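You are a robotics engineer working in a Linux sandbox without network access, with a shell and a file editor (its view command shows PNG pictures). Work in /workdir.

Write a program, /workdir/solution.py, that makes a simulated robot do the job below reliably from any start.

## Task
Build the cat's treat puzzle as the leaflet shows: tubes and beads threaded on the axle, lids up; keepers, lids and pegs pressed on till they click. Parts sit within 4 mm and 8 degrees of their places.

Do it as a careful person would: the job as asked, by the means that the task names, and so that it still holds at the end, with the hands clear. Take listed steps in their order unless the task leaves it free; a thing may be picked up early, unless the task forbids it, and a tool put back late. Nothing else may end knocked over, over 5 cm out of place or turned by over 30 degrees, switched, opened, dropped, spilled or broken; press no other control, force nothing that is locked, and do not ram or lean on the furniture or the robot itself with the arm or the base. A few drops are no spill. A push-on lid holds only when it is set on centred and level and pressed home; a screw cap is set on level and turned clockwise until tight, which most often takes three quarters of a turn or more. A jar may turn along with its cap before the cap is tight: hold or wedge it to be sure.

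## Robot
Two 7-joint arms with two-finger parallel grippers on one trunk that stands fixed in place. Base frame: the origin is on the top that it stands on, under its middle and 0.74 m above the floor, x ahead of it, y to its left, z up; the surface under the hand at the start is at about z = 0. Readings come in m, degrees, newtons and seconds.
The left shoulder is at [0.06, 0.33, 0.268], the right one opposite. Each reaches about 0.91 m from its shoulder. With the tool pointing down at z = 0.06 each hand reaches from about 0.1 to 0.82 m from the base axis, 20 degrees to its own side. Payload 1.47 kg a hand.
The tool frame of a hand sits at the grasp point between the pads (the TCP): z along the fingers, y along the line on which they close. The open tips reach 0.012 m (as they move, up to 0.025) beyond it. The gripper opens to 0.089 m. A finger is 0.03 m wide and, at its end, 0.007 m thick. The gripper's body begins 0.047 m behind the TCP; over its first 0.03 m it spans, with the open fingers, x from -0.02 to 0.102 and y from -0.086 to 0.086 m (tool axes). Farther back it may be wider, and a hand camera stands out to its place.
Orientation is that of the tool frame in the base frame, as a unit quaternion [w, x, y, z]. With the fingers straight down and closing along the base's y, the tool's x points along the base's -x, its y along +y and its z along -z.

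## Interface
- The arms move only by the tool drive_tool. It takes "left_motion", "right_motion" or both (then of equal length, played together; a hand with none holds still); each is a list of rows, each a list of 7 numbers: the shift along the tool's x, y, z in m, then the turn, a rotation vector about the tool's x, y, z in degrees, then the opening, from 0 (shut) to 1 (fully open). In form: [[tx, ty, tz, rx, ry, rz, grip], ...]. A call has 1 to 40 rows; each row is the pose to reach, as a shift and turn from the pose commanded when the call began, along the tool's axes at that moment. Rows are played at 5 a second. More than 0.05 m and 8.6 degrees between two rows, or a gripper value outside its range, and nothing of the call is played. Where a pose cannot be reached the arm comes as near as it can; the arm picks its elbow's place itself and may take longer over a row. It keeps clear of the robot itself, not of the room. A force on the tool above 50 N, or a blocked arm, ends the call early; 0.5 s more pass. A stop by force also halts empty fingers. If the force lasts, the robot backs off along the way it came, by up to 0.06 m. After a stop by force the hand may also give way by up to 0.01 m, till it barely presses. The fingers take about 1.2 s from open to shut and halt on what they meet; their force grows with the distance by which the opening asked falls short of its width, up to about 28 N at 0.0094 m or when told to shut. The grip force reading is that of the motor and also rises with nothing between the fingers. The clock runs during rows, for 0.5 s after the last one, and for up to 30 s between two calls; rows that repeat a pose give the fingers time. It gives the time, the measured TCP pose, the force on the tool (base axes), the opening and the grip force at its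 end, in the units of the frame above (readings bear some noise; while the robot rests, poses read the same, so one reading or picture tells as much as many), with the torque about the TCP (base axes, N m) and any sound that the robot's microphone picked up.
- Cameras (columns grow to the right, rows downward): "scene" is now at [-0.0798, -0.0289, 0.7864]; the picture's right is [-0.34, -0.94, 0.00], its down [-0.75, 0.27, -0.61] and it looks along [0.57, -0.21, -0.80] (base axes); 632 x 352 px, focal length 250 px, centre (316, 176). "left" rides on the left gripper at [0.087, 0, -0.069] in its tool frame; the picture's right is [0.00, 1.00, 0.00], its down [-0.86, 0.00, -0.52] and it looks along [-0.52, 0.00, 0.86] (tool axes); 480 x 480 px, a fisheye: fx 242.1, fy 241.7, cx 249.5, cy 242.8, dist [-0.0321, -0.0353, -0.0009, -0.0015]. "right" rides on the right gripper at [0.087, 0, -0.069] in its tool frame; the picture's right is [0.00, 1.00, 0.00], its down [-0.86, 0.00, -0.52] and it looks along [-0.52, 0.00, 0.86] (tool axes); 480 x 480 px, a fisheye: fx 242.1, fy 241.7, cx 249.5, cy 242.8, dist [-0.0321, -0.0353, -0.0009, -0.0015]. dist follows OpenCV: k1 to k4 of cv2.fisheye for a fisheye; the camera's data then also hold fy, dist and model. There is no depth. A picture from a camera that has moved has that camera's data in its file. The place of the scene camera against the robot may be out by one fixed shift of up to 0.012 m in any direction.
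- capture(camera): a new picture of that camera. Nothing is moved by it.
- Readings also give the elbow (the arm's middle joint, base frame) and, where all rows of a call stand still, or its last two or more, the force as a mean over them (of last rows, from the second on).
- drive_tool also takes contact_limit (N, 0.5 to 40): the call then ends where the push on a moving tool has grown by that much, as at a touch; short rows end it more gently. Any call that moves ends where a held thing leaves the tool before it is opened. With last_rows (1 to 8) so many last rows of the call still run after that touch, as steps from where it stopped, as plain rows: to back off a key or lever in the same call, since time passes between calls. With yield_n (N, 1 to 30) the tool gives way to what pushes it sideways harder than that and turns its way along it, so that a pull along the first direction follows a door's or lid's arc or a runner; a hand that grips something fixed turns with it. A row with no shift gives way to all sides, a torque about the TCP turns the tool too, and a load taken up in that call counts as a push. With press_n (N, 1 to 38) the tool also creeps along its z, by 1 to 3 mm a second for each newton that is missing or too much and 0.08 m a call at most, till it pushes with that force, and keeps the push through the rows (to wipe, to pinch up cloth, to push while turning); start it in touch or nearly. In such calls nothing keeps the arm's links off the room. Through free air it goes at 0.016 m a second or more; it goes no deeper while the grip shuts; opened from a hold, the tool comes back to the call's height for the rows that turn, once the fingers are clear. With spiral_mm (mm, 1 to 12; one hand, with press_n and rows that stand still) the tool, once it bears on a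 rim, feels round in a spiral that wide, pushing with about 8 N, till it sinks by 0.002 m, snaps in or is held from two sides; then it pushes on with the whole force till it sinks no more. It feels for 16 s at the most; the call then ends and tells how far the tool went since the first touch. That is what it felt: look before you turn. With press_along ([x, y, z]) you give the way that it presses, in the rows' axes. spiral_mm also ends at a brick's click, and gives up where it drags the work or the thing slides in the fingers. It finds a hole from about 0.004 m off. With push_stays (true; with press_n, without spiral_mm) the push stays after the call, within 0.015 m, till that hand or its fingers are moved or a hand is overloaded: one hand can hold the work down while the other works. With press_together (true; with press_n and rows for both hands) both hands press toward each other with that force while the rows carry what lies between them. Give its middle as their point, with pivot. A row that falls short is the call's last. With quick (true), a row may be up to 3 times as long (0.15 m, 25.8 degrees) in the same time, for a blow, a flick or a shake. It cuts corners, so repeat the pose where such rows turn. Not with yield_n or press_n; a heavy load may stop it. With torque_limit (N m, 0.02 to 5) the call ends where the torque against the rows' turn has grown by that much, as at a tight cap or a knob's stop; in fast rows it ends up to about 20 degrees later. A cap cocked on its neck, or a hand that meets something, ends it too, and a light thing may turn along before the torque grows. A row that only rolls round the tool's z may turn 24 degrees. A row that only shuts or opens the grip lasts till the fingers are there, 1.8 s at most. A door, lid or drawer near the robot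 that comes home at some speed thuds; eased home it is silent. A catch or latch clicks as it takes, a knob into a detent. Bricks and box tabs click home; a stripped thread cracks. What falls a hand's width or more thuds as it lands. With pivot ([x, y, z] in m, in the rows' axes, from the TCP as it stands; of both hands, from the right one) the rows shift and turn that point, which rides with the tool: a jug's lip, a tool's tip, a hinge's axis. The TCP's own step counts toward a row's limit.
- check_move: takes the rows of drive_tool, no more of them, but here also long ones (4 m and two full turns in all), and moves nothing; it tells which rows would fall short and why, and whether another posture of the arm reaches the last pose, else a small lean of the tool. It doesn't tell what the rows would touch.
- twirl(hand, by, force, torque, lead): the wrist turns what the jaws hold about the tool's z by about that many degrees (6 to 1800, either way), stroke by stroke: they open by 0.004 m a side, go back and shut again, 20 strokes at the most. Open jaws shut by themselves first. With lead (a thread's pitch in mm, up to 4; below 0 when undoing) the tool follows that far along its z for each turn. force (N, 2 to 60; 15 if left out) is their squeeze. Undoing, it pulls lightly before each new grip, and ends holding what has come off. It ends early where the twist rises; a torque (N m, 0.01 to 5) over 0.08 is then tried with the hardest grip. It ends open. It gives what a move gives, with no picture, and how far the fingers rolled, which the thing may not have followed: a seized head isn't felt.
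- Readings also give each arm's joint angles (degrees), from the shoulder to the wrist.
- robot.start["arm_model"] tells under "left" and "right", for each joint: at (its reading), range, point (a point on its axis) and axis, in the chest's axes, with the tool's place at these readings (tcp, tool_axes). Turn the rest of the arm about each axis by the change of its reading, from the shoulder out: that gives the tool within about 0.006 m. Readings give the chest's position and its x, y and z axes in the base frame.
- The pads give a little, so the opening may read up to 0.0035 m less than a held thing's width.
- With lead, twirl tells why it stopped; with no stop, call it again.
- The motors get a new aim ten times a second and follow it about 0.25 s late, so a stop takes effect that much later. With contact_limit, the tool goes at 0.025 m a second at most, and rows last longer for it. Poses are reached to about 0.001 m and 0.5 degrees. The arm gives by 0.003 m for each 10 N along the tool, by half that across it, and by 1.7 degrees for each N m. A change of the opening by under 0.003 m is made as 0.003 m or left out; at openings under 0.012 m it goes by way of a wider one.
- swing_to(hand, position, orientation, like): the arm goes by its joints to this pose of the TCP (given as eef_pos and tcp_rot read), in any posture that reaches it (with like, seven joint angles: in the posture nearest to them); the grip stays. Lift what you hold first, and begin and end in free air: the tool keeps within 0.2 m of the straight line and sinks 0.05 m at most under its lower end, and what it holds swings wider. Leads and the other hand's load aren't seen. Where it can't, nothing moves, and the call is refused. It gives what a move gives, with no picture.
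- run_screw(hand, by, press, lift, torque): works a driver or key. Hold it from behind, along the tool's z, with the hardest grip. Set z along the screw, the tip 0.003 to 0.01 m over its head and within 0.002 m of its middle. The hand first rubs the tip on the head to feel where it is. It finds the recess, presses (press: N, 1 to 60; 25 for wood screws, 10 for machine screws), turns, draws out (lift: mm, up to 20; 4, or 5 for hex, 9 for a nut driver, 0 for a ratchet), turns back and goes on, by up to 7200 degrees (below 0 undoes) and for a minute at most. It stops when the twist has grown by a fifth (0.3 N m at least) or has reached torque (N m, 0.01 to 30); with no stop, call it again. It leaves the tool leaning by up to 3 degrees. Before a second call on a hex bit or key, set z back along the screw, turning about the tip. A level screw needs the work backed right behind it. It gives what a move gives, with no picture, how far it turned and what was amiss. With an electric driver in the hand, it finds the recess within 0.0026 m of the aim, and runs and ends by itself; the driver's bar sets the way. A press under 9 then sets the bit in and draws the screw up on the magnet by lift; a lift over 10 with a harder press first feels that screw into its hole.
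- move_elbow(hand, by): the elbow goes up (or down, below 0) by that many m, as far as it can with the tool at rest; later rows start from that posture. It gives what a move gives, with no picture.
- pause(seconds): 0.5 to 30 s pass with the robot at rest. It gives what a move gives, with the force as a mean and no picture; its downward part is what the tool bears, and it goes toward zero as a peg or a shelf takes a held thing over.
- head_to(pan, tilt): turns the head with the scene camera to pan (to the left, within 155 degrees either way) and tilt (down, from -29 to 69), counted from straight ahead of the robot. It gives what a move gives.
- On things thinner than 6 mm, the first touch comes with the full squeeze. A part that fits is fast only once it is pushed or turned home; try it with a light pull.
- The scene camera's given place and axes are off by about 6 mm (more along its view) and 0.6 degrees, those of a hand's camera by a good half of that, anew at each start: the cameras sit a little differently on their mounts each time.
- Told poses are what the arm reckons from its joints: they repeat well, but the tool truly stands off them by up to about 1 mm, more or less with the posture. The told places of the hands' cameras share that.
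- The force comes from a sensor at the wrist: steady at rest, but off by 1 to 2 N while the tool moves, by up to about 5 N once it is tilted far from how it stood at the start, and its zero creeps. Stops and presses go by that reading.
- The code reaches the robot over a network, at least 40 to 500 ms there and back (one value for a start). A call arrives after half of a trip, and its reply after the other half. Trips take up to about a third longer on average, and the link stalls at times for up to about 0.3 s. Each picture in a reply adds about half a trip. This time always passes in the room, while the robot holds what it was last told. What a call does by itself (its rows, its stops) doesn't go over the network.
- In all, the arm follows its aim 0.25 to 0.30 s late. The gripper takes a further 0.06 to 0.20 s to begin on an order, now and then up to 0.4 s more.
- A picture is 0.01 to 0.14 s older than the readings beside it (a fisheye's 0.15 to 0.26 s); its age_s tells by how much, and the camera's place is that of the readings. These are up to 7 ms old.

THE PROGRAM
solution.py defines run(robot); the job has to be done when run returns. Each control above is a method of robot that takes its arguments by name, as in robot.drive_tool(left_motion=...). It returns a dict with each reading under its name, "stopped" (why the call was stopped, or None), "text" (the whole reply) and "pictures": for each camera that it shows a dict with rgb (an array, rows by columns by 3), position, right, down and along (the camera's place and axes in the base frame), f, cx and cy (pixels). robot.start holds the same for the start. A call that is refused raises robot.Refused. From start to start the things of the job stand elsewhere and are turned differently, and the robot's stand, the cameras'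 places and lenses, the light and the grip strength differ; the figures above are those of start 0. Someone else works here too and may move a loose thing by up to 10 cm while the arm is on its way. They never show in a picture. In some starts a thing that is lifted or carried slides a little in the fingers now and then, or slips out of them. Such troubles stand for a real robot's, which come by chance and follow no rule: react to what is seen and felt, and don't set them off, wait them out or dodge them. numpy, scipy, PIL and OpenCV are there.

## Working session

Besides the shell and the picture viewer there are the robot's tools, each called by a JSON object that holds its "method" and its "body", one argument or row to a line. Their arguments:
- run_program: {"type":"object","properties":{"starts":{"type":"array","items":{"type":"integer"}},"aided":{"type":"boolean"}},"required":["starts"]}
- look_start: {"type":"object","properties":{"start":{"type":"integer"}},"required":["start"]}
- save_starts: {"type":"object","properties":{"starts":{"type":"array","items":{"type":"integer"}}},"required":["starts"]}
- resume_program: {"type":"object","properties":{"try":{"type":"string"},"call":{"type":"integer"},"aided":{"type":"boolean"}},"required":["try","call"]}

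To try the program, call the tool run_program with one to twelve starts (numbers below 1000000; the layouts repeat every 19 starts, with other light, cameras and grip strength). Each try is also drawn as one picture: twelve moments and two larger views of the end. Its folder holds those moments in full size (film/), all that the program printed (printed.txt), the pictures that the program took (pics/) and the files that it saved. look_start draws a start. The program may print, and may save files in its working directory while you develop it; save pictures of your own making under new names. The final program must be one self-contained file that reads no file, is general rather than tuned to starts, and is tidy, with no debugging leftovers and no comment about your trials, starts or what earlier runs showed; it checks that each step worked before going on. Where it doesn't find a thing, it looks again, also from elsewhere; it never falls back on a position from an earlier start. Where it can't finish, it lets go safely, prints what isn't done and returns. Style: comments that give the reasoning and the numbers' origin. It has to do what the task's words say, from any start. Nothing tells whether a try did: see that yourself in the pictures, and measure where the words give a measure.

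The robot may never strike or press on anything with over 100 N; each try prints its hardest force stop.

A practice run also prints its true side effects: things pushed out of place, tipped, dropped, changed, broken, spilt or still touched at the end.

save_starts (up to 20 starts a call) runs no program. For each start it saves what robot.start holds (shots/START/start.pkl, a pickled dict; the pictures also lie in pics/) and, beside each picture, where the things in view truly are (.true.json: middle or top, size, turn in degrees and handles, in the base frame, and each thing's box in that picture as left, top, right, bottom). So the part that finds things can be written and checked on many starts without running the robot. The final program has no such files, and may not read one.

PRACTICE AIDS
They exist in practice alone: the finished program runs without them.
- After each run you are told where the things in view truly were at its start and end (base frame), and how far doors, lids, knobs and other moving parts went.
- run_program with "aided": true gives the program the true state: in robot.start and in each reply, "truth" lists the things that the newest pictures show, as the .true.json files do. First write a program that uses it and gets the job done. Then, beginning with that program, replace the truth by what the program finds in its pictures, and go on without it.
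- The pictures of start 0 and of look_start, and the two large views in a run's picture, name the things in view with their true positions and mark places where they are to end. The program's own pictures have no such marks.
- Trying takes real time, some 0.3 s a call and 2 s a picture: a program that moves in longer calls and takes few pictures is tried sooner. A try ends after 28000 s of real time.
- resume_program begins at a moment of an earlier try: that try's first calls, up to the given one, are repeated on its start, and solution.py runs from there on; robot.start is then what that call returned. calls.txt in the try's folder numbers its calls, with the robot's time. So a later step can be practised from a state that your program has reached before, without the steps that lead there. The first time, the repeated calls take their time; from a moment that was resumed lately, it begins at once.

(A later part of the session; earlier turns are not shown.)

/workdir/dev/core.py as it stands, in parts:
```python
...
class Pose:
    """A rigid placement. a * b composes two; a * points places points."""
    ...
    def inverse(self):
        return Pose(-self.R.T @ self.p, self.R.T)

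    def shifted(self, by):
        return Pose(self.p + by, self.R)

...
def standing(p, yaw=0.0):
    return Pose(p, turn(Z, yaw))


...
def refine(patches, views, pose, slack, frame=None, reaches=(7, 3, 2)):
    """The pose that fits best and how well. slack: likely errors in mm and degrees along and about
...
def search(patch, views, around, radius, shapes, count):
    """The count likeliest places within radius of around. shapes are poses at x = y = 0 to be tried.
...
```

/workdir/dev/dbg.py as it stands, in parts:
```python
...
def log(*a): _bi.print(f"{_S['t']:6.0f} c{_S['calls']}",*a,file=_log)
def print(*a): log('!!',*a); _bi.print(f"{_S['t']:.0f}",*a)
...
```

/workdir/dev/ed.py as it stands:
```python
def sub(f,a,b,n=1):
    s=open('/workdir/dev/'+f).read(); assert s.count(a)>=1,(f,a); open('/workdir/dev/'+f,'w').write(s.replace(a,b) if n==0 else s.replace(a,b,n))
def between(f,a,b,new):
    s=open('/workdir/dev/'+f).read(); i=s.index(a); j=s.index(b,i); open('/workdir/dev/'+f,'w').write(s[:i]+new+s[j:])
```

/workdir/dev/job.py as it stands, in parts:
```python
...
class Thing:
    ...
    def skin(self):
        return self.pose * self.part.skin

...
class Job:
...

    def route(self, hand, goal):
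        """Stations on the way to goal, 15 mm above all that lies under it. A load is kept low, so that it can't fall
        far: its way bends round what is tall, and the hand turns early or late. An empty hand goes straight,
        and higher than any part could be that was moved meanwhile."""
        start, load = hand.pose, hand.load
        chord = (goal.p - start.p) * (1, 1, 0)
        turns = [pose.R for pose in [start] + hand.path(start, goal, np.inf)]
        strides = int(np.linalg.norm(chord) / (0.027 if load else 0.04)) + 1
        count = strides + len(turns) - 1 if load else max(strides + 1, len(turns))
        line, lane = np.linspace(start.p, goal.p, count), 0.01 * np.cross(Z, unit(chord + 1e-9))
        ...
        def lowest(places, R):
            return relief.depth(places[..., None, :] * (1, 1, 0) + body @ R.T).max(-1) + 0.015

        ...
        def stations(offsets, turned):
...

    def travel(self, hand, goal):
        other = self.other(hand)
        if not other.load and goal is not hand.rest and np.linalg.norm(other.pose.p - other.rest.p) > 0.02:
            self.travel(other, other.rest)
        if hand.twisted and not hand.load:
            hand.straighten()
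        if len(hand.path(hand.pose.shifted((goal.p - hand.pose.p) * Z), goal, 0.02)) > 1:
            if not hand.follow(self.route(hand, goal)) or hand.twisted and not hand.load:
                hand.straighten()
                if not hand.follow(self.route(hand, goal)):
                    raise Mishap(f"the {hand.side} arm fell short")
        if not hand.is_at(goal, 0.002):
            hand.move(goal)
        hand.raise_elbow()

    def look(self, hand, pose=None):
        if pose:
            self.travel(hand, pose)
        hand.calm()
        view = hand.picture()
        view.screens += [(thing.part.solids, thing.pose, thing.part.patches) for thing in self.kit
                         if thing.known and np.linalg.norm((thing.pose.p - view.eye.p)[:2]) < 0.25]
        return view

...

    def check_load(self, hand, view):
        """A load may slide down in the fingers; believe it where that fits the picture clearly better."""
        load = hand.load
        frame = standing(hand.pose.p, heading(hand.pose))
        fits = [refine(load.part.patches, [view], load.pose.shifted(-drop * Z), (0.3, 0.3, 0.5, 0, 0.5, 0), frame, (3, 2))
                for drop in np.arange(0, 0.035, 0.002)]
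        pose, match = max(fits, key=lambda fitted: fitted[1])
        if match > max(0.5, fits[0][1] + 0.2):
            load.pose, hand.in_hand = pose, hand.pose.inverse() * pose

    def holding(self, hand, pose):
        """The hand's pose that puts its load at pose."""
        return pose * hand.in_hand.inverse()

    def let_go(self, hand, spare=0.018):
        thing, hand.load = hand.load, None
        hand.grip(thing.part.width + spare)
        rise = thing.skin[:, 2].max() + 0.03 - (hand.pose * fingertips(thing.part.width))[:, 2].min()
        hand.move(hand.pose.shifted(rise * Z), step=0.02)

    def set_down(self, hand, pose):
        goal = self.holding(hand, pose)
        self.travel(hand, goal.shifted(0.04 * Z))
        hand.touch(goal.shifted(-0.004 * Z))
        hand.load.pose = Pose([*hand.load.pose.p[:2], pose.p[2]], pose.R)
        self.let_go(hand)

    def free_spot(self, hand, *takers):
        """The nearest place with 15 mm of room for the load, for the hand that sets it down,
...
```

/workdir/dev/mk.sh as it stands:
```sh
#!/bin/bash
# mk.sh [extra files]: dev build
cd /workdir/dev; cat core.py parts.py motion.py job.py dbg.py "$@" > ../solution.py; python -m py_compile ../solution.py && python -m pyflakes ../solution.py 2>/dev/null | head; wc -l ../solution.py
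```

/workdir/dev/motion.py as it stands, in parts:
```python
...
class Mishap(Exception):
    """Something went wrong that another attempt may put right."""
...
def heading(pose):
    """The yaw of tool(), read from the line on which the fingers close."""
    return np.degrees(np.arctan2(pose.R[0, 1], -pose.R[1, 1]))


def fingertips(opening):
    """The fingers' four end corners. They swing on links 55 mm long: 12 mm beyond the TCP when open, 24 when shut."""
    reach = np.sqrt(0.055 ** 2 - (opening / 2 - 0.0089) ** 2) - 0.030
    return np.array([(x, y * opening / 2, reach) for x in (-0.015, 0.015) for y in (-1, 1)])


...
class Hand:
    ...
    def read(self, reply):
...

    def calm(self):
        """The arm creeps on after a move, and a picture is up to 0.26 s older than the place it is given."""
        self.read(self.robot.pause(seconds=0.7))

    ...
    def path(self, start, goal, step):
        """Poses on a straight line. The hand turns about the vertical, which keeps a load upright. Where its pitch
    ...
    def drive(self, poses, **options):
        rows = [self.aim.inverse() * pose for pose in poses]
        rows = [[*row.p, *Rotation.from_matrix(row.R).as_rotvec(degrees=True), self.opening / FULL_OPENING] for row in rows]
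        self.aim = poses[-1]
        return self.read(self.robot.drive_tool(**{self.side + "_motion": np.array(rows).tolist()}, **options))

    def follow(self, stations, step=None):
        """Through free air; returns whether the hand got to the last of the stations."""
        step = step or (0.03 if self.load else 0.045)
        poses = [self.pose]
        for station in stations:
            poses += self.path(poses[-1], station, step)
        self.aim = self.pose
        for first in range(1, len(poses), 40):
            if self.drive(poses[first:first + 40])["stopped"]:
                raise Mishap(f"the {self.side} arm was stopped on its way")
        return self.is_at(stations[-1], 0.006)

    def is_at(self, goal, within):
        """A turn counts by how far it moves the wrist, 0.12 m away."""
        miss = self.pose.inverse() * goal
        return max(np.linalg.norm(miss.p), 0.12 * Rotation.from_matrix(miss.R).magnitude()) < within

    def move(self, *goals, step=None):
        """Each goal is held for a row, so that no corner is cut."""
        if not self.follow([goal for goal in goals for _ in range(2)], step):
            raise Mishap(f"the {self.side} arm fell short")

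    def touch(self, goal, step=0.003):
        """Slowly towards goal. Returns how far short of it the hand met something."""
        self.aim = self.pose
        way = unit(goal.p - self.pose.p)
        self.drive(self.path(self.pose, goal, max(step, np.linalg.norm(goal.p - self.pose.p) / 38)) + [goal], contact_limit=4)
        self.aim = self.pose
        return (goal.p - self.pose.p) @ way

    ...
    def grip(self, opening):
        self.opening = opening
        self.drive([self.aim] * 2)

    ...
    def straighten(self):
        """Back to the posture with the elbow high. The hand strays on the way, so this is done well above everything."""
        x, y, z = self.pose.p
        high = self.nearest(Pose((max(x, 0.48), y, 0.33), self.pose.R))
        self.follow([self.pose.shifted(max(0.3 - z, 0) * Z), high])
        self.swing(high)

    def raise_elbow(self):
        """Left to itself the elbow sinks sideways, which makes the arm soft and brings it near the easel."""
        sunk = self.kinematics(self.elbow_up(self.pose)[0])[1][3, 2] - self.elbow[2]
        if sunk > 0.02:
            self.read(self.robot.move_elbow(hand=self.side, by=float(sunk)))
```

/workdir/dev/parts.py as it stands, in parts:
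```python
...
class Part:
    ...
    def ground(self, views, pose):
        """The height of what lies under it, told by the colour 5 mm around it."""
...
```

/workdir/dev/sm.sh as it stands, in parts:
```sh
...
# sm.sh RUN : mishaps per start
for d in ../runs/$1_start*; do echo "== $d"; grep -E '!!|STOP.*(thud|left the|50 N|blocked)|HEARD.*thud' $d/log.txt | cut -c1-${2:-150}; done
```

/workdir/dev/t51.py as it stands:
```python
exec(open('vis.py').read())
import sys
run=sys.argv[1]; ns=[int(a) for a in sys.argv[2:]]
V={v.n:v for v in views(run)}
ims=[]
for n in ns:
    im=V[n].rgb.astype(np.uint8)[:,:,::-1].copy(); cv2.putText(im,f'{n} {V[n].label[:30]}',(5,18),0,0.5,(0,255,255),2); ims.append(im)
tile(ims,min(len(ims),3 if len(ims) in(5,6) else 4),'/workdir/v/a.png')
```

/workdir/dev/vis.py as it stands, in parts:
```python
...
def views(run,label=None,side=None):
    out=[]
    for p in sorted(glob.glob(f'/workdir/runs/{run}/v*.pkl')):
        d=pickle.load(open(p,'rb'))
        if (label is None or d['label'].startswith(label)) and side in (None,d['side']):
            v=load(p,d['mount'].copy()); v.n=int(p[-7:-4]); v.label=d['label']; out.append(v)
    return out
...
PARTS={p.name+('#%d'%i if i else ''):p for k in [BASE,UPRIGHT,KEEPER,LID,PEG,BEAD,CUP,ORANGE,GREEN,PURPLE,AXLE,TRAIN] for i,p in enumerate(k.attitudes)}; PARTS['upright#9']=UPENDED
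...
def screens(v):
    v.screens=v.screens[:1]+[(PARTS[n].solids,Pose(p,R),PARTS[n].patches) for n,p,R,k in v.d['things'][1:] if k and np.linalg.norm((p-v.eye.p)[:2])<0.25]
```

View /workdir/runs/024_start19/film.png

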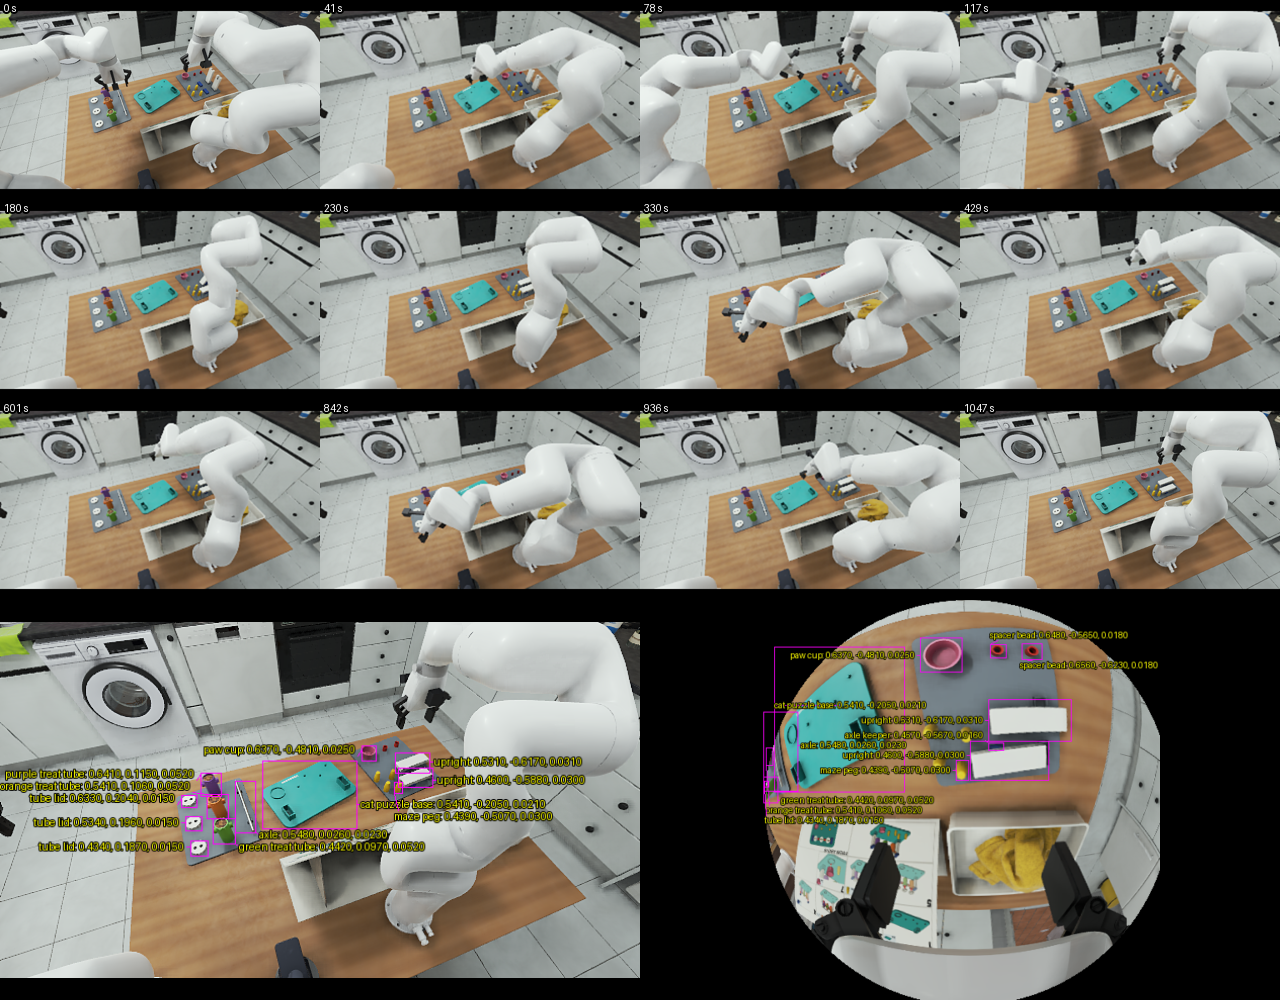

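```bash
cd /workdir/runs; grep -H " load " 0*_start*/log.txt | python3 -c "
import sys,re
n={}
for l in sys.stdin:
    m=re.match(r'(\S+)/log.txt:.*load (.*?) slid \[(.*?)\].*vs truth \[(.*?)\]',l)
    if not m: continue
    s=[float(x) for x in m[3].split()]; e=[float(x) for x in m[4].split()]
    n[m[2]]=n.get(m[2],0)+1
    if abs(s[2])>2.5 or abs(e[2])>2.5: print(m[1],m[2],'slid',s[2],'left',e[2],re.search(r'm [\d.]+',l)[0])
print(n)"; cd ../dev; python t51.py 024_start19 21 22 23 24 25 26
```

```text
010_start4 upright slid -2.8 left -2.7 m 0.28
011_start14 upright slid -4.7 left -5.0 m 0.85
011_start15 upright slid -2.6 left -2.9 m 0.81
011_start5 upright slid 5.0 left 4.7 m 0.89
011_start5 upright slid 6.1 left 6.1 m 0.85
018_start10 peg slid 0.0 left 47.3 m 0.71
018_start10 peg slid 0.0 left 40.4 m 0.72
018_start12 peg slid 0.0 left 47.3 m 0.67
018_start12 peg slid 0.0 left 39.9 m 0.66
018_start13 peg slid 0.0 left 47.4 m 0.70
018_start13 peg slid 0.0 left 40.2 m 0.75
018_start17 peg slid 0.0 left -2.6 m 0.46
018_start17 peg slid 0.0 left -2.8 m 0.38
018_start17 peg slid 0.0 left -3.4 m 0.39
018_start17 peg slid 0.0 left 40.0 m 0.65
018_start19 lid slid -9.8 left -9.4 m 0.54
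018_start23 peg slid 0.0 left 47.7 m 0.63
018_start23 peg slid 0.0 left 40.0 m 0.58
022_start11 peg slid 0.0 left 47.5 m 0.69
022_start11 peg slid 0.0 left 40.1 m 0.73
022_start20 lid slid 0.0 left 2.8 m 0.60
022_start20 peg slid 0.0 left 46.5 m 0.88
022_start20 peg slid 0.0 left 40.1 m 0.82
022_start21 keeper slid 0.0 left 2.6 m 0.89
022_start21 lid slid 0.0 left -3.2 m 0.57
022_start21 peg slid 0.0 left 46.9 m 0.77
022_start21 peg slid 0.0 left 40.3 m 0.72
022_start21 peg slid 0.0 left 39.7 m 0.74
022_start25 upright slid 0.0 left 4.0 m 0.83
022_start25 upright slid 0.0 left 4.2 m 0.78
022_start25 upright slid 0.0 left 3.9 m 0.91
022_start25 upright slid 0.0 left 4.0 m 0.82
022_start25 upright slid 0.0 left 4.2 m 0.73
022_start25 upright slid 0.0 left 4.0 m 0.77
022_start25 upright slid 0.0 left 3.7 m 0.94
022_start25 upright slid 0.0 left 3.4 m 0.94
023_start16 peg slid 0.0 left 47.2 m 0.77
023_start16 peg slid 0.0 left 40.2 m 0.88
024_start19 upright slid 0.0 left 37.6 m 0.25
024_start19 upright slid 0.0 left 37.7 m 0.20
024_start19 upright slid 0.0 left 38.6 m 0.19
024_start22 peg slid 0.0 left 46.8 m 0.69
024_start22 peg slid 0.0 left 38.5 m 0.87
024_start24 peg slid 0.0 left 46.3 m 0.70
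024_start24 peg slid 0.0 left 40.4 m 0.70
024_start25 peg slid 0.0 left 46.4 m 0.83
024_start25 peg slid 0.0 left 39.3 m 0.79
024_start25 peg slid 0.0 left 39.1 m 0.81
{'upright': 88, 'purple tube': 31, 'bead': 45, 'green tube': 25, 'orange tube': 16, 'threaded axle': 24, 'keeper': 28, 'lid': 58, 'peg': 55, 'cup': 13, 'bead#1': 2}
```

View /workdir/v/a.png

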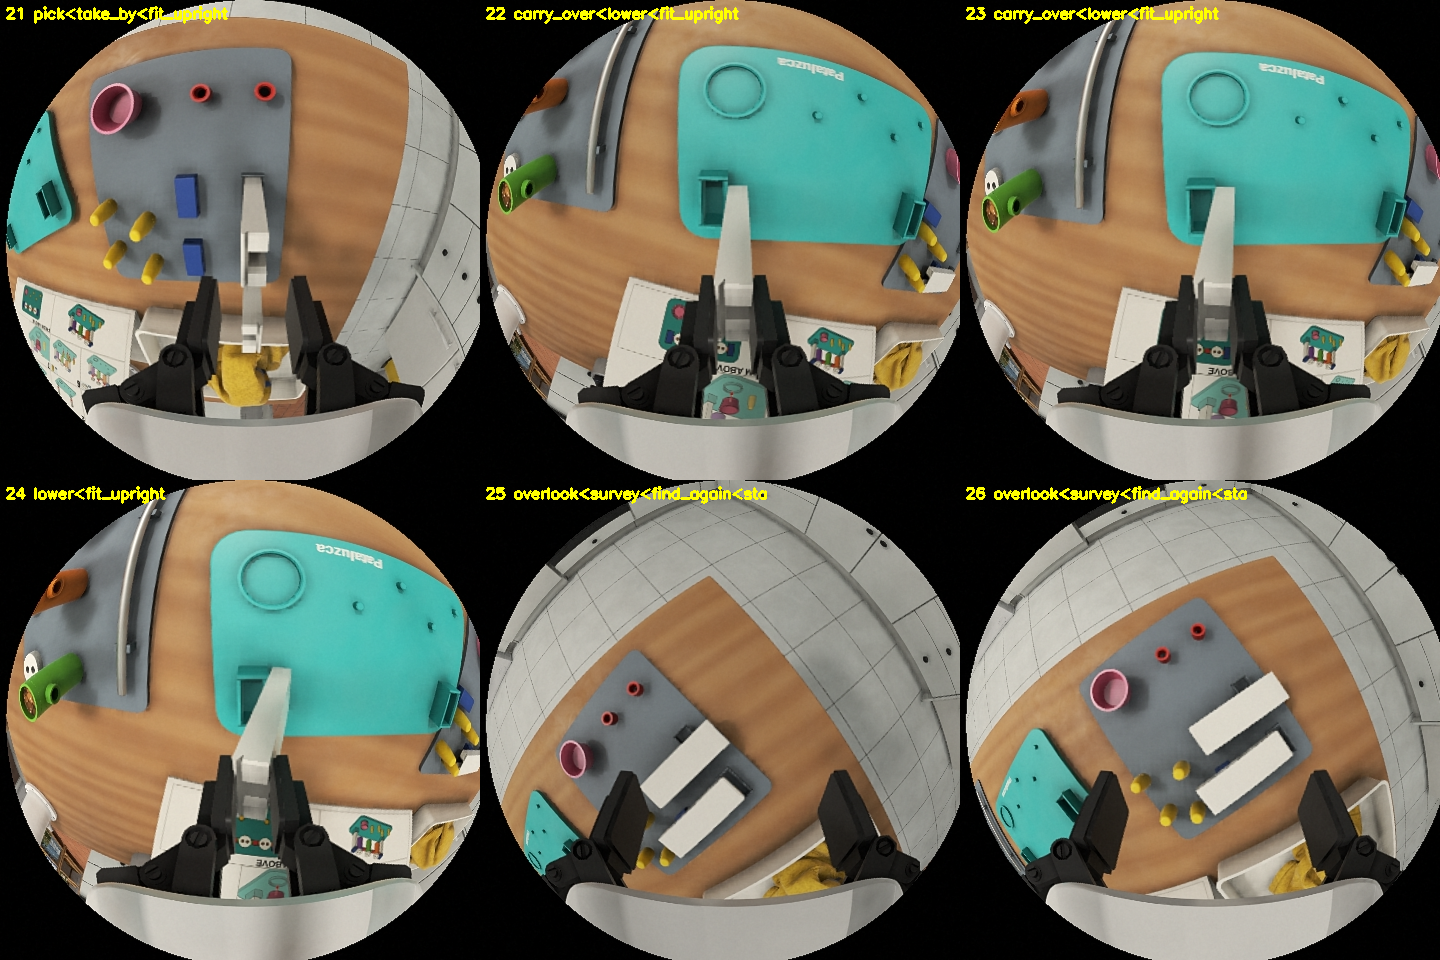

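```bash
cd /workdir/dev; grep -H "held thing left" ../runs/0*/log.txt | sed -E 's/.*runs\/(.*)\/log.txt: *([0-9]+) .*(row [0-9]+).*None /\1 \3 /' | cut -c1-110; cat > t62.py <<'E'
exec(open('vis.py').read())
import collections,sys
from multiprocessing import Pool
def one(run):
    out=[]
    for v in views(run):
        if v.label.split('<')[0] not in('carry_over','lower','thread'): continue
        screens(v)
        T=[(np.linalg.norm(Pose(p,R)*(0,0,PARTS[n].height/2)-v.hand.p),n,Pose(p,R)) for n,p,R,k in v.d['things'][1:] if k and n!='axle']
        _,n,q=min(T,key=lambda t:t[0]); part=PARTS[n]
        frame=standing(v.hand.p,heading(v.hand)); overlap=(q*part.skin)[:,2].max()-(v.hand*fingertips(v.state['w']))[:,2].min()
        D=np.arange(0,overlap,0.002)
        fits=[refine(part.patches,[v],q.shifted(-d*Z),(0.3,0.3,0.5,0,0.5,0),frame,(3,2)) for d in D]
        b=int(np.argmax([f[1] for f in fits])); out.append((n,run,v.n,round(float(fits[0][1]),2),round(float(fits[b][1]),2),round((q.p-fits[b][0].p)[2]*1000),round(overlap*1000)))
    return out
R=[r.split('/')[-1] for r in sorted(glob.glob('/workdir/runs/02[0-9]_start*')+glob.glob('/workdir/runs/018_start*'))]
res=collections.defaultdict(list)
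for o in Pool(4).map(one,R):
    for r in o: res[r[0]].append(r[1:])
for k,L in res.items():
    L.sort(key=lambda r:r[2]); print(k,len(L),'overlap',L[-1][-1],'median',L[len(L)//2][2]); print('    ',*[f'{r[0][1:3]}_{r[0][9:]}:{r[1]} {r[2]}/{r[3]}@{r[4]};' for r in L[:9]])
    print('   jumps',*[f'{r[0][1:3]}_{r[0][9:]}:{r[1]} {r[2]}/{r[3]}@{r[4]};' for r in L if r[3]>r[2]+0.12])
E
nproc; time python t62.py
```

```text
018_start19 row 5 drive<head_for<travel<carry_over<fit_upright
../runs/018_start19/log.txt:   932 c530    STOP stopped in row 11 (right hand): the held thing left the tool; 
../runs/018_start20/log.txt:   389 c203    STOP stopped in row 7 (right hand): the held thing left the tool; t
018_start25 row 5 drive<head_for<move<present_axle
../runs/021_start16/log.txt:   365 c212    STOP stopped in row 22 (right hand): the held thing left the tool; 
../runs/022_start19/log.txt:   500 c284    STOP stopped in row 35 (right hand): the held thing left the tool; 
../runs/022_start22/log.txt:   346 c196    STOP stopped in row 33 (right hand): the held thing left the tool; 
023_start16 row 9 drive<follow<travel<carry_over<lower<click_home<fit_lid
023_start22 row 10 drive<follow<travel<thread<thread_bead
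023_start25 row 29 drive<follow<travel<thread<thread_bead
../runs/024_start24/log.txt:   801 c455    STOP stopped in row 28 (right hand): the held thing left the tool; 
2
upright 69 overlap 53 median 0.94
     24_19:23 0.1/0.28@40; 24_19:24 0.17/0.24@9; 24_19:22 0.24/0.36@40; 22_25:26 0.76/0.76@2; 22_25:27 0.81/0.81@0; 22_25:23 0.82/0.82@0; 21_25:22 0.83/0.83@0; 22_25:22 0.85/0.88@2; 22_25:25 0.88/0.88@0;
   jumps 24_19:23 0.1/0.28@40;
purple tube 24 overlap 60 median 0.65
     21_11:37 0.6/0.61@2; 20_11:36 0.61/0.62@2; 18_23:35 0.62/0.66@2; 23_16:38 0.63/0.65@2; 18_10:35 0.64/0.66@2; 18_12:40 0.64/0.64@0; 18_13:43 0.64/0.64@-1; 18_17:35 0.64/0.65@-1; 18_19:37 0.64/0.64@-1;
   jumps
bead 37 overlap 30 median 0.82
     18_10:48 0.52/0.52@0; 23_16:51 0.57/0.57@0; 18_12:58 0.64/0.64@0; 22_21:39 0.65/0.65@-1; 18_23:48 0.66/0.68@0; 22_21:48 0.67/0.72@0; 18_10:39 0.68/0.68@0; 18_17:39 0.7/0.7@0; 18_12:44 0.71/0.71@0;
   jumps
green tube 20 overlap 60 median 0.62
     24_22:44 0.35/0.4@8; 23_22:45 0.4/0.41@19; 24_24:44 0.4/0.47@2; 18_13:52 0.48/0.5@0; 22_19:42 0.56/0.62@10; 22_11:46 0.57/0.65@10; 18_10:44 0.61/0.62@4; 18_12:49 0.61/0.64@2; 21_25:44 0.61/0.63@-1;
   jumps
orange tube 15 overlap 60 median 0.99
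     18_19:55 0.93/0.98@1; 18_17:53 0.94/0.95@1; 23_19:51 0.94/0.94@1; 18_13:61 0.95/0.96@1; 22_21:53 0.95/0.95@-1; 22_20:55 0.97/0.97@0; 23_22:68 0.98/0.99@1; 18_10:53 0.99/0.99@1; 18_12:63 0.99/0.99@1;
   jumps
threaded axle 23 overlap 56 median 0.76
     23_19:56 0.14/0.14@2; 23_19:58 0.15/0.15@2; 23_19:59 0.15/0.15@1; 23_19:60 0.15/0.16@1; 23_19:61 0.15/0.18@1; 23_19:62 0.17/0.17@0; 22_11:60 0.51/0.51@0; 24_25:58 0.68/0.68@0; 24_25:59 0.7/0.7@0;
   jumps
keeper 26 overlap 13 median 0.9
     18_13:70 0.76/0.77@2; 24_22:65 0.79/0.87@1; 23_16:65 0.81/0.84@2; 18_13:72 0.83/0.86@1; 18_12:72 0.84/0.84@1; 18_23:62 0.84/0.86@1; 24_22:63 0.85/0.88@1; 22_11:66 0.87/0.87@1; 23_16:67 0.88/0.88@1;
   jumps
lid 55 overlap 12 median 0.58
     18_19:77 0.36/0.45@10; 18_19:79 0.36/0.53@9; 18_19:83 0.36/0.58@10; 18_19:81 0.38/0.38@0; 18_12:79 0.41/0.42@0; 22_11:71 0.46/0.48@1; 18_12:82 0.48/0.48@0; 18_23:75 0.48/0.51@1; 18_17:69 0.49/0.5@0;
   jumps 18_19:79 0.36/0.53@9; 18_19:83 0.36/0.58@10;
peg 51 overlap 43 median 0.74
     18_17:78 0.37/0.44@2; 18_17:79 0.38/0.47@4; 18_17:76 0.42/0.49@4; 18_17:85 0.52/0.52@0; 18_17:74 0.57/0.57@0; 18_12:88 0.59/0.59@0; 18_23:83 0.59/0.59@1; 18_17:81 0.61/0.61@0; 24_24:89 0.61/0.64@2;
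   jumps
cup 12 overlap 25 median 0.76
     18_12:92 0.68/0.72@0; 22_21:82 0.71/0.71@-1; 24_24:91 0.72/0.72@0; 24_25:97 0.73/0.73@0; 18_13:90 0.76/0.76@-1; 18_17:87 0.76/0.77@0; 22_11:84 0.76/0.77@1; 22_20:84 0.76/0.76@0; 18_10:82 0.77/0.77@0;
   jumps
bead#1 2 overlap 17 median 0.95
     21_16:48 0.94/0.94@-2; 23_22:63 0.95/0.95@-1;
   jumps
real	0m45.500s
user	1m23.875s
sys	0m3.715s
```

```bash
cd /workdir/dev; python - <<'E'
from ed import *
between('motion.py','    def follow(self, stations, step=None):','    def is_at(self, goal, within):','''    def follow(self, stations, step=None, **feeling):
        """Through free air; returns whether the hand got to the last of the stations."""
        step = step or (0.03 if self.load else 0.045)
        poses = [self.pose]
        for station in stations:
            poses += self.path(poses[-1], station, step)
        self.aim = self.pose
        for first in range(1, len(poses), 40):
            if self.drive(poses[first:first + 40], **feeling)["stopped"]:
                if feeling:
                    return False
                raise Mishap(f"the {self.side} arm was stopped on its way")
        return self.is_at(stations[-1], 0.006)

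''')
sub('motion.py','''    def calm(self):''','''    def overlap(self):
        """How far the load's top stands above the fingertips, and so how far it could slide without dropping."""
        return self.load.skin[:, 2].max() - (self.pose * fingertips(self.load.part.width))[:, 2].min()

    def calm(self):''')
sub('job.py','''    def route(self, hand, goal):
        """Stations on the way to goal, 15 mm above all that lies under it. A load is kept low, so that it can't fall''','''    def route(self, hand, goal, clear=0.015):
        """Stations on the way to goal, clear above all that lies under it. A load is kept low, so that it can't fall''')
sub('job.py','body @ R.T).max(-1) + 0.015','body @ R.T).max(-1) + clear')
between('job.py','    def travel(self, hand, goal):','    def look(self, hand, pose=None):','''    def carry(self, hand, goal):
        """Slowly and by feel, since a load that slides down in the fingers would be dragged through what lies below.
        After a touch the load is looked at, and goes on higher."""
        for clear in 0.015, 0.025, 0.04, 0.06:
            if hand.follow(self.route(hand, goal, clear) + [goal] * 2, contact_limit=4):
                return
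            self.check_load(hand, self.look(hand))
        raise Mishap(f"the {hand.load.part.name} doesn't get to its place")

    def travel(self, hand, goal):
        other = self.other(hand)
        if not other.load and goal is not hand.rest and np.linalg.norm(other.pose.p - other.rest.p) > 0.02:
            self.travel(other, other.rest)
        if hand.twisted and not hand.load:
            hand.straighten()
        if len(hand.path(hand.pose.shifted((goal.p - hand.pose.p) * Z), goal, 0.02)) > 1:
            if hand.load:
                self.carry(hand, goal)
            elif not hand.follow(self.route(hand, goal)) or hand.twisted:
                hand.straighten()
                if not hand.follow(self.route(hand, goal)):
                    raise Mishap(f"the {hand.side} arm fell short")
        if not hand.is_at(goal, 0.002):
            hand.move(goal)
        hand.raise_elbow()

''')
between('job.py','    def check_load(self, hand, view):','    def holding(self, hand, pose):','''    def check_load(self, hand, view):
        """A load may slide down in the fingers; believe it where that fits the picture clearly better.
        A tall one that fits nowhere hangs askew, perhaps as low as can be, and has to be stood on level ground."""
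        load, overlap = hand.load, hand.overlap()
        frame = standing(hand.pose.p, heading(hand.pose))
        fits = [refine(load.part.patches, [view], load.pose.shifted(-drop * Z), (0.3, 0.3, 0.5, 0, 0.5, 0), frame, (3, 2))
                for drop in np.arange(0, max(overlap, 0.001), 0.002)]
        pose, match = max(fits, key=lambda fitted: fitted[1])
        if match < 0.1 + 1.1 * fits[0][1]:
            pose, match = load.pose, fits[0][1]
        askew = match < 0.3 and overlap > 0.035
        load.pose = load.pose.shifted((0.008 - overlap) * Z) if askew else pose
        hand.in_hand = hand.pose.inverse() * load.pose
        if askew:
            load.taken_from = self.free_spot(hand)
            raise Mishap(f"the {load.part.name} hangs askew in the fingers")

''')
sub('job.py','''        thing, hand.load = hand.load, None
        hand.grip(thing.part.width + spare)
        rise = thing.skin[:, 2].max() + 0.03 - (hand.pose * fingertips(thing.part.width))[:, 2].min()
        hand.move(hand.pose.shifted(rise * Z), step=0.02)
''','''        width, rise, hand.load = hand.load.part.width, hand.overlap() + 0.03, None
        hand.grip(width + spare)
        hand.move(hand.pose.shifted(rise * Z), step=0.02)
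''')
sub('job.py','''        goal = self.holding(hand, pose)
        self.travel(hand, goal.shifted(0.04 * Z))
        hand.touch(goal.shifted(-0.004 * Z))
''','''        """By feel, since the load may hang higher or lower in the fingers than it is taken to."""
        self.travel(hand, self.holding(hand, pose).shifted(0.04 * Z))
        hand.touch(self.holding(hand, pose).shifted(-0.05 * Z))
''')
E
grep -n "def lower" -A22 job.py | head -5; ./mk.sh
```

```text
464:    def lower(self, seat, gap, snug):
465-        """Put the load into its seat, whose rim is gap higher. It is in once it gets within snug,
466-        which in a deep seat allows for a slide in the fingers that doesn't show."""
467-        hand = self.right
468-        self.carry_over(seat, gap)
1775 ../solution.py
```

```bash
cd /workdir/dev; python - <<'E'
from ed import *
sub('job.py','''        After a touch the load is looked at, and goes on higher."""
        for clear in 0.015, 0.025, 0.04, 0.06:
            if hand.follow(self.route(hand, goal, clear) + [goal] * 2, contact_limit=4):
                return
            self.check_load(hand, self.look(hand))
''','''        After a touch the load is looked at, and goes on higher. Returns the goal, put right for any slide."""
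        place = goal * hand.in_hand
        for clear in 0.015, 0.025, 0.04, 0.06:
            goal = self.holding(hand, place)
            if hand.follow(self.route(hand, goal, clear) + [goal] * 2, contact_limit=4):
                return goal
            self.check_load(hand, self.look(hand))
''')
sub('job.py','''                self.carry(hand, goal)
''','''                goal = self.carry(hand, goal)
''')
sub('job.py','if match < 0.1 + 1.1 * fits[0][1]:','if match < max(0.3, 0.1 + 1.1 * fits[0][1]):')
E
./mk.sh; python t53.py 023_start16 | cut -c1-60 | head -3; sed -i 's/STOP.\*(thud|left the|50 N|blocked)/STOP.*(thud|left the|50 N|blocked|carry<)/' sm.sh; cat sm.sh
```

```text
1777 ../solution.py
upright 1.05s rows 134 head 179 minJ6 46 dJ 316 4 4 4 4 4 4 
purple tube 0.14s rows 20 head 92 minJ6 38 dJ 11 3 3 4 5 5 5
bead 0.42s rows 47 head -75 minJ6 40 dJ 8 4 4 5 6 6 6 6 6 6 
#!/bin/bash
# sm.sh RUN : mishaps per start
for d in ../runs/$1_start*; do echo "== $d"; grep -E '!!|STOP.*(thud|left the|50 N|blocked|carry<)|HEARD.*thud' $d/log.txt | cut -c1-${2:-150}; done
```

{"method": "run_program", "body": {
  "starts": [19,16,20,26],
  "aided": true
}}

```text
start 19: the program ran to its end; ended at 1564 s after 716 calls; force stops 0; side effects: none; picture: runs/025_start19/film.png
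truly, at the start (base frame, m): cat puzzle base middle [0.542, -0.225, 0.021], turned 108.0 degrees; upright middle [0.454, -0.643, 0.072], turned 94.0 degrees; upright middle [0.534, -0.638, 0.072], turned -86.0 degrees; axle middle [0.548, 0.026, 0.023], turned 5.0 degrees; orange treat tube middle [0.541, 0.106, 0.052], turned 95.0 degrees; green treat tube middle [0.442, 0.097, 0.052], turned 95.0 degrees; purple treat tube middle [0.641, 0.115, 0.052], turned 95.0 degrees; spacer bead middle [0.644, -0.64, 0.018], turned 94.0 degrees; spacer bead middle [0.64, -0.581, 0.018], turned 94.0 degrees; paw cup middle [0.635, -0.491, 0.025], turned 94.0 degrees; axle keeper middle [0.45, -0.573, 0.016], turned 94.0 degrees; axle keeper middle [0.529, -0.568, 0.016], turned 94.0 degrees; tube lid middle [0.633, 0.204, 0.015], turned 95.0 degrees; tube lid middle [0.534, 0.196, 0.015], turned 95.0 degrees; tube lid middle [0.434, 0.187, 0.015], turned 95.0 degrees; maze peg middle [0.436, -0.519, 0.03], turned 94.0 degrees
truly, at the end (base frame, m): cat puzzle base middle [0.542, -0.225, 0.021], turned 108.0 degrees; upright middle [0.531, -0.35, 0.079], turned 108.0 degrees; upright middle [0.459, -0.131, 0.079], turned -72.0 degrees; orange treat tube middle [0.519, -0.312, 0.104], turned 108.0 degrees; green treat tube middle [0.495, -0.24, 0.104], turned 108.0 degrees; purple treat tube middle [0.472, -0.168, 0.104], turned 108.0 degrees; spacer bead middle [0.483, -0.204, 0.124], turned -162.0 degrees; spacer bead middle [0.507, -0.276, 0.124], turned -162.0 degrees; paw cup middle [0.635, -0.491, 0.025], turned 94.0 degrees; axle keeper middle [0.459, -0.131, 0.144], turned 108.0 degrees; axle keeper middle [0.531, -0.35, 0.144], turned 108.0 degrees; tube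 lid middle [0.472, -0.168, 0.148], turned -72.0 degrees; tube lid middle [0.495, -0.24, 0.148], turned -72.0 degrees; tube lid middle [0.519, -0.312, 0.148], turned 108.0 degrees; maze peg middle [0.599, -0.282, 0.037], turned 115.0 degrees; maze peg middle [0.462, -0.377, 0.009], turned 66.0 degrees
1356 fit_peg: the peg slipped out of the fingers
1393 fit_peg: the fingers met something on the way down to the peg
1434 fit_peg: the fingers met something on the way down to the peg
1475 fit_peg: the fingers met something on the way down to the peg
1516 fit_peg: the fingers met something on the way down to the peg
1556 fit_peg: the fingers met something on the way down to the peg
1564 Not done: peg 3, peg 4, cup
1564 end 716 calls 103 pics

start 16: the program ran to its end; ended at 1379 s after 638 calls; force stops 0; side effects: none; picture: runs/025_start16/film.png
truly, at the start (base frame, m): cat puzzle base middle [0.522, -0.225, 0.021], turned 89.0 degrees; upright middle [0.445, -0.635, 0.072], turned 90.0 degrees; upright middle [0.525, -0.635, 0.072], turned -90.0 degrees; axle middle [0.583, 0.045, 0.023], turned 2.0 degrees; orange treat tube middle [0.58, 0.125, 0.052], turned 92.0 degrees; green treat tube middle [0.48, 0.121, 0.052], turned 92.0 degrees; purple treat tube middle [0.68, 0.128, 0.052], turned 92.0 degrees; spacer bead middle [0.635, -0.645, 0.018], turned 90.0 degrees; spacer bead middle [0.635, -0.585, 0.018], turned 90.0 degrees; paw cup middle [0.635, -0.495, 0.025], turned 90.0 degrees; axle keeper middle [0.445, -0.565, 0.016], turned 90.0 degrees; axle keeper middle [0.525, -0.565, 0.016], turned 90.0 degrees; tube lid middle [0.677, 0.218, 0.015], turned 92.0 degrees; tube lid middle [0.577, 0.215, 0.015], turned 92.0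 degrees; tube lid middle [0.477, 0.211, 0.015], turned 92.0 degrees; maze peg middle [0.435, -0.51, 0.03], turned 90.0 degrees
truly, at the end (base frame, m): cat puzzle base middle [0.522, -0.225, 0.021], turned 89.0 degrees; upright middle [0.471, -0.339, 0.079], turned 89.0 degrees; upright middle [0.474, -0.109, 0.079], turned -91.0 degrees; orange treat tube middle [0.472, -0.299, 0.104], turned 89.0 degrees; green treat tube middle [0.473, -0.223, 0.104], turned 89.0 degrees; purple treat tube middle [0.474, -0.148, 0.104], turned 89.0 degrees; spacer bead middle [0.472, -0.261, 0.124], turned -1.0 degrees; spacer bead middle [0.473, -0.185, 0.124], turned -1.0 degrees; paw cup middle [0.635, -0.495, 0.025], turned 90.0 degrees; axle keeper middle [0.471, -0.339, 0.144], turned 89.0 degrees; axle keeper middle [0.474, -0.109, 0.144], turned 89.0 degrees; tube lid middle [0.569, -0.05, 0.007], turned -141.0 degrees; tube lid middle [0.473, -0.223, 0.148], turned -91.0 degrees; tube lid middle [0.472, -0.299, 0.148], turned 90.0 degrees; maze peg middle [0.435, -0.51, 0.03], turned 90.0 degrees; maze peg middle [0.455, -0.458, 0.03], turned 90.0 degrees
868 fit_keeper: the keeper is not where it seemed to be, or out of reach
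1174 fit_lid: the lid slipped out of the fingers
1214 fit_lid: the fingers met something on the way down to the lid
1253 fit_lid: the fingers met something on the way down to the lid
1294 fit_lid: the fingers met something on the way down to the lid
1334 fit_lid: the fingers met something on the way down to the lid
1373 fit_lid: the fingers met something on the way down to the lid
1379 Not done: lid on the purple tube, peg 1, peg 2, peg 3, peg 4, cup
1379 end 638 calls 101 pics

start 20: the program ran to its end; ended at 1661 s after 681 calls; force stops 0; side effects: none; picture: runs/025_start20/film.png
truly, at the start (base frame, m): cat puzzle base middle [0.516, -0.246, 0.021], turned 105.0 degrees; upright middle [0.445, -0.635, 0.072], turned 90.0 degrees; upright middle [0.525, -0.635, 0.072], turned -90.0 degrees; axle middle [0.575, 0.022, 0.023], turned -3.0 degrees; orange treat tube middle [0.579, 0.102, 0.052], turned 87.0 degrees; green treat tube middle [0.479, 0.107, 0.052], turned 87.0 degrees; purple treat tube middle [0.679, 0.098, 0.052], turned 87.0 degrees; spacer bead middle [0.635, -0.645, 0.018], turned 90.0 degrees; spacer bead middle [0.635, -0.585, 0.018], turned 90.0 degrees; paw cup middle [0.635, -0.495, 0.025], turned 90.0 degrees; axle keeper middle [0.445, -0.565, 0.016], turned 90.0 degrees; axle keeper middle [0.525, -0.565, 0.016], turned 90.0 degrees; tube lid middle [0.683, 0.187, 0.015], turned 87.0 degrees; tube lid middle [0.583, 0.192, 0.015], turned 87.0 degrees; tube lid middle [0.483, 0.197, 0.015], turned 87.0 degrees; maze peg middle [0.435, -0.51, 0.03], turned 90.0 degrees
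truly, at the end (base frame, m): cat puzzle base middle [0.529, -0.242, 0.021], turned 108.0 degrees; upright middle [0.517, -0.367, 0.079], turned 108.0 degrees; upright middle [0.445, -0.148, 0.079], turned -72.0 degrees; orange treat tube middle [0.506, -0.33, 0.104], turned 108.0 degrees; green treat tube middle [0.479, -0.255, 0.104], turned 108.0 degrees; purple treat tube middle [0.456, -0.183, 0.104], turned 108.0 degrees; spacer bead middle [0.492, -0.291, 0.124], turned -162.0 degrees; paw cup middle [0.635, -0.495, 0.025], turned 90.0 degrees; axle keeper middle [0.445, -0.148, 0.144], turned 108.0 degrees; axle keeper middle [0.517, -0.367, 0.144], turned 108.0 degrees; tube lid middle [0.527, -0.072, 0.016], turned 18.0 degrees; tube lid middle [0.481, -0.255, 0.148], turned 108.0 degrees; tube lid middle [0.504, -0.331, 0.148], turned 109.0 degrees; maze peg middle [0.435, -0.51, 0.03], turned 90.0 degrees; maze peg middle [0.455, -0.458, 0.03], turned 90.0 degrees; maze peg middle [0.495, -0.51, 0.03], turned 90.0 degrees
1276 fit_lid: the lid slipped out of the fingers
1322 fit_lid: the lid is not where it seemed to be
1374 fit_lid: the lid is not where it seemed to be
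1426 fit_lid: the lid is not where it seemed to be
1543 fit_lid: the lid is not where it seemed to be, or out of reach
1648 fit_lid: the lid is not where it seemed to be
1661 Not done: lid on the purple tube, peg 1, peg 2, peg 3, peg 4, cup
1661 end 681 calls 117 pics

start 26: the program ran to its end; ended at 1594 s after 735 calls; force stops 0; side effects: none; picture: runs/025_start26/film.png
truly, at the start (base frame, m): cat puzzle base middle [0.541, -0.233, 0.021], turned 94.0 degrees; upright middle [0.445, -0.635, 0.072], turned 90.0 degrees; upright middle [0.525, -0.635, 0.072], turned -90.0 degrees; axle middle [0.562, 0.033, 0.023], turned -5.0 degrees; orange treat tube middle [0.57, 0.113, 0.052], turned 85.0 degrees; green treat tube middle [0.47, 0.123, 0.052], turned 85.0 degrees; purple treat tube middle [0.669, 0.104, 0.052], turned 85.0 degrees; spacer bead middle [0.635, -0.645, 0.018], turned 90.0 degrees; spacer bead middle [0.635, -0.585, 0.018], turned 90.0 degrees; paw cup middle [0.635, -0.495, 0.025], turned 90.0 degrees; axle keeper middle [0.445, -0.565, 0.016], turned 90.0 degrees; axle keeper middle [0.525, -0.565, 0.016], turned 90.0 degrees; tube lid middle [0.678, 0.193, 0.015], turned 85.0 degrees; tube lid middle [0.578, 0.203, 0.015], turned 85.0 degrees; tube lid middle [0.479, 0.212, 0.015], turned 85.0 degrees; maze peg middle [0.435, -0.51, 0.03], turned 90.0 degrees
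truly, at the end (base frame, m): cat puzzle base middle [0.541, -0.233, 0.021], turned 94.0 degrees; upright middle [0.5, -0.351, 0.079], turned 94.0 degrees; upright middle [0.483, -0.121, 0.079], turned -86.0 degrees; orange treat tube middle [0.497, -0.311, 0.104], turned -86.0 degrees; green treat tube middle [0.492, -0.236, 0.104], turned 94.0 degrees; purple treat tube middle [0.486, -0.16, 0.104], turned 94.0 degrees; paw cup middle [0.586, -0.129, 0.032], turned 95.0 degrees; axle keeper middle [0.483, -0.121, 0.144], turned 94.0 degrees; axle keeper middle [0.5, -0.351, 0.144], turned 94.0 degrees; tube lid middle [0.486, -0.16, 0.148], turned 95.0 degrees; tube lid middle [0.492, -0.236, 0.148], turned 94.0 degrees; tube lid middle [0.497, -0.311, 0.148], turned 95.0 degrees; maze peg middle [0.582, -0.302, 0.037], turned 94.0 degrees; maze peg middle [0.611, -0.251, 0.037], turned 95.0 degrees; maze peg middle [0.618, -0.347, 0.038], turned 95.0 degrees; maze peg middle [0.575, -0.206, 0.037], turned 94.0 degrees
712 thread_tube: the orange tube is not where it seemed to be, or out of reach
1594 The puzzle is built.
1594 end 735 calls 98 pics
```

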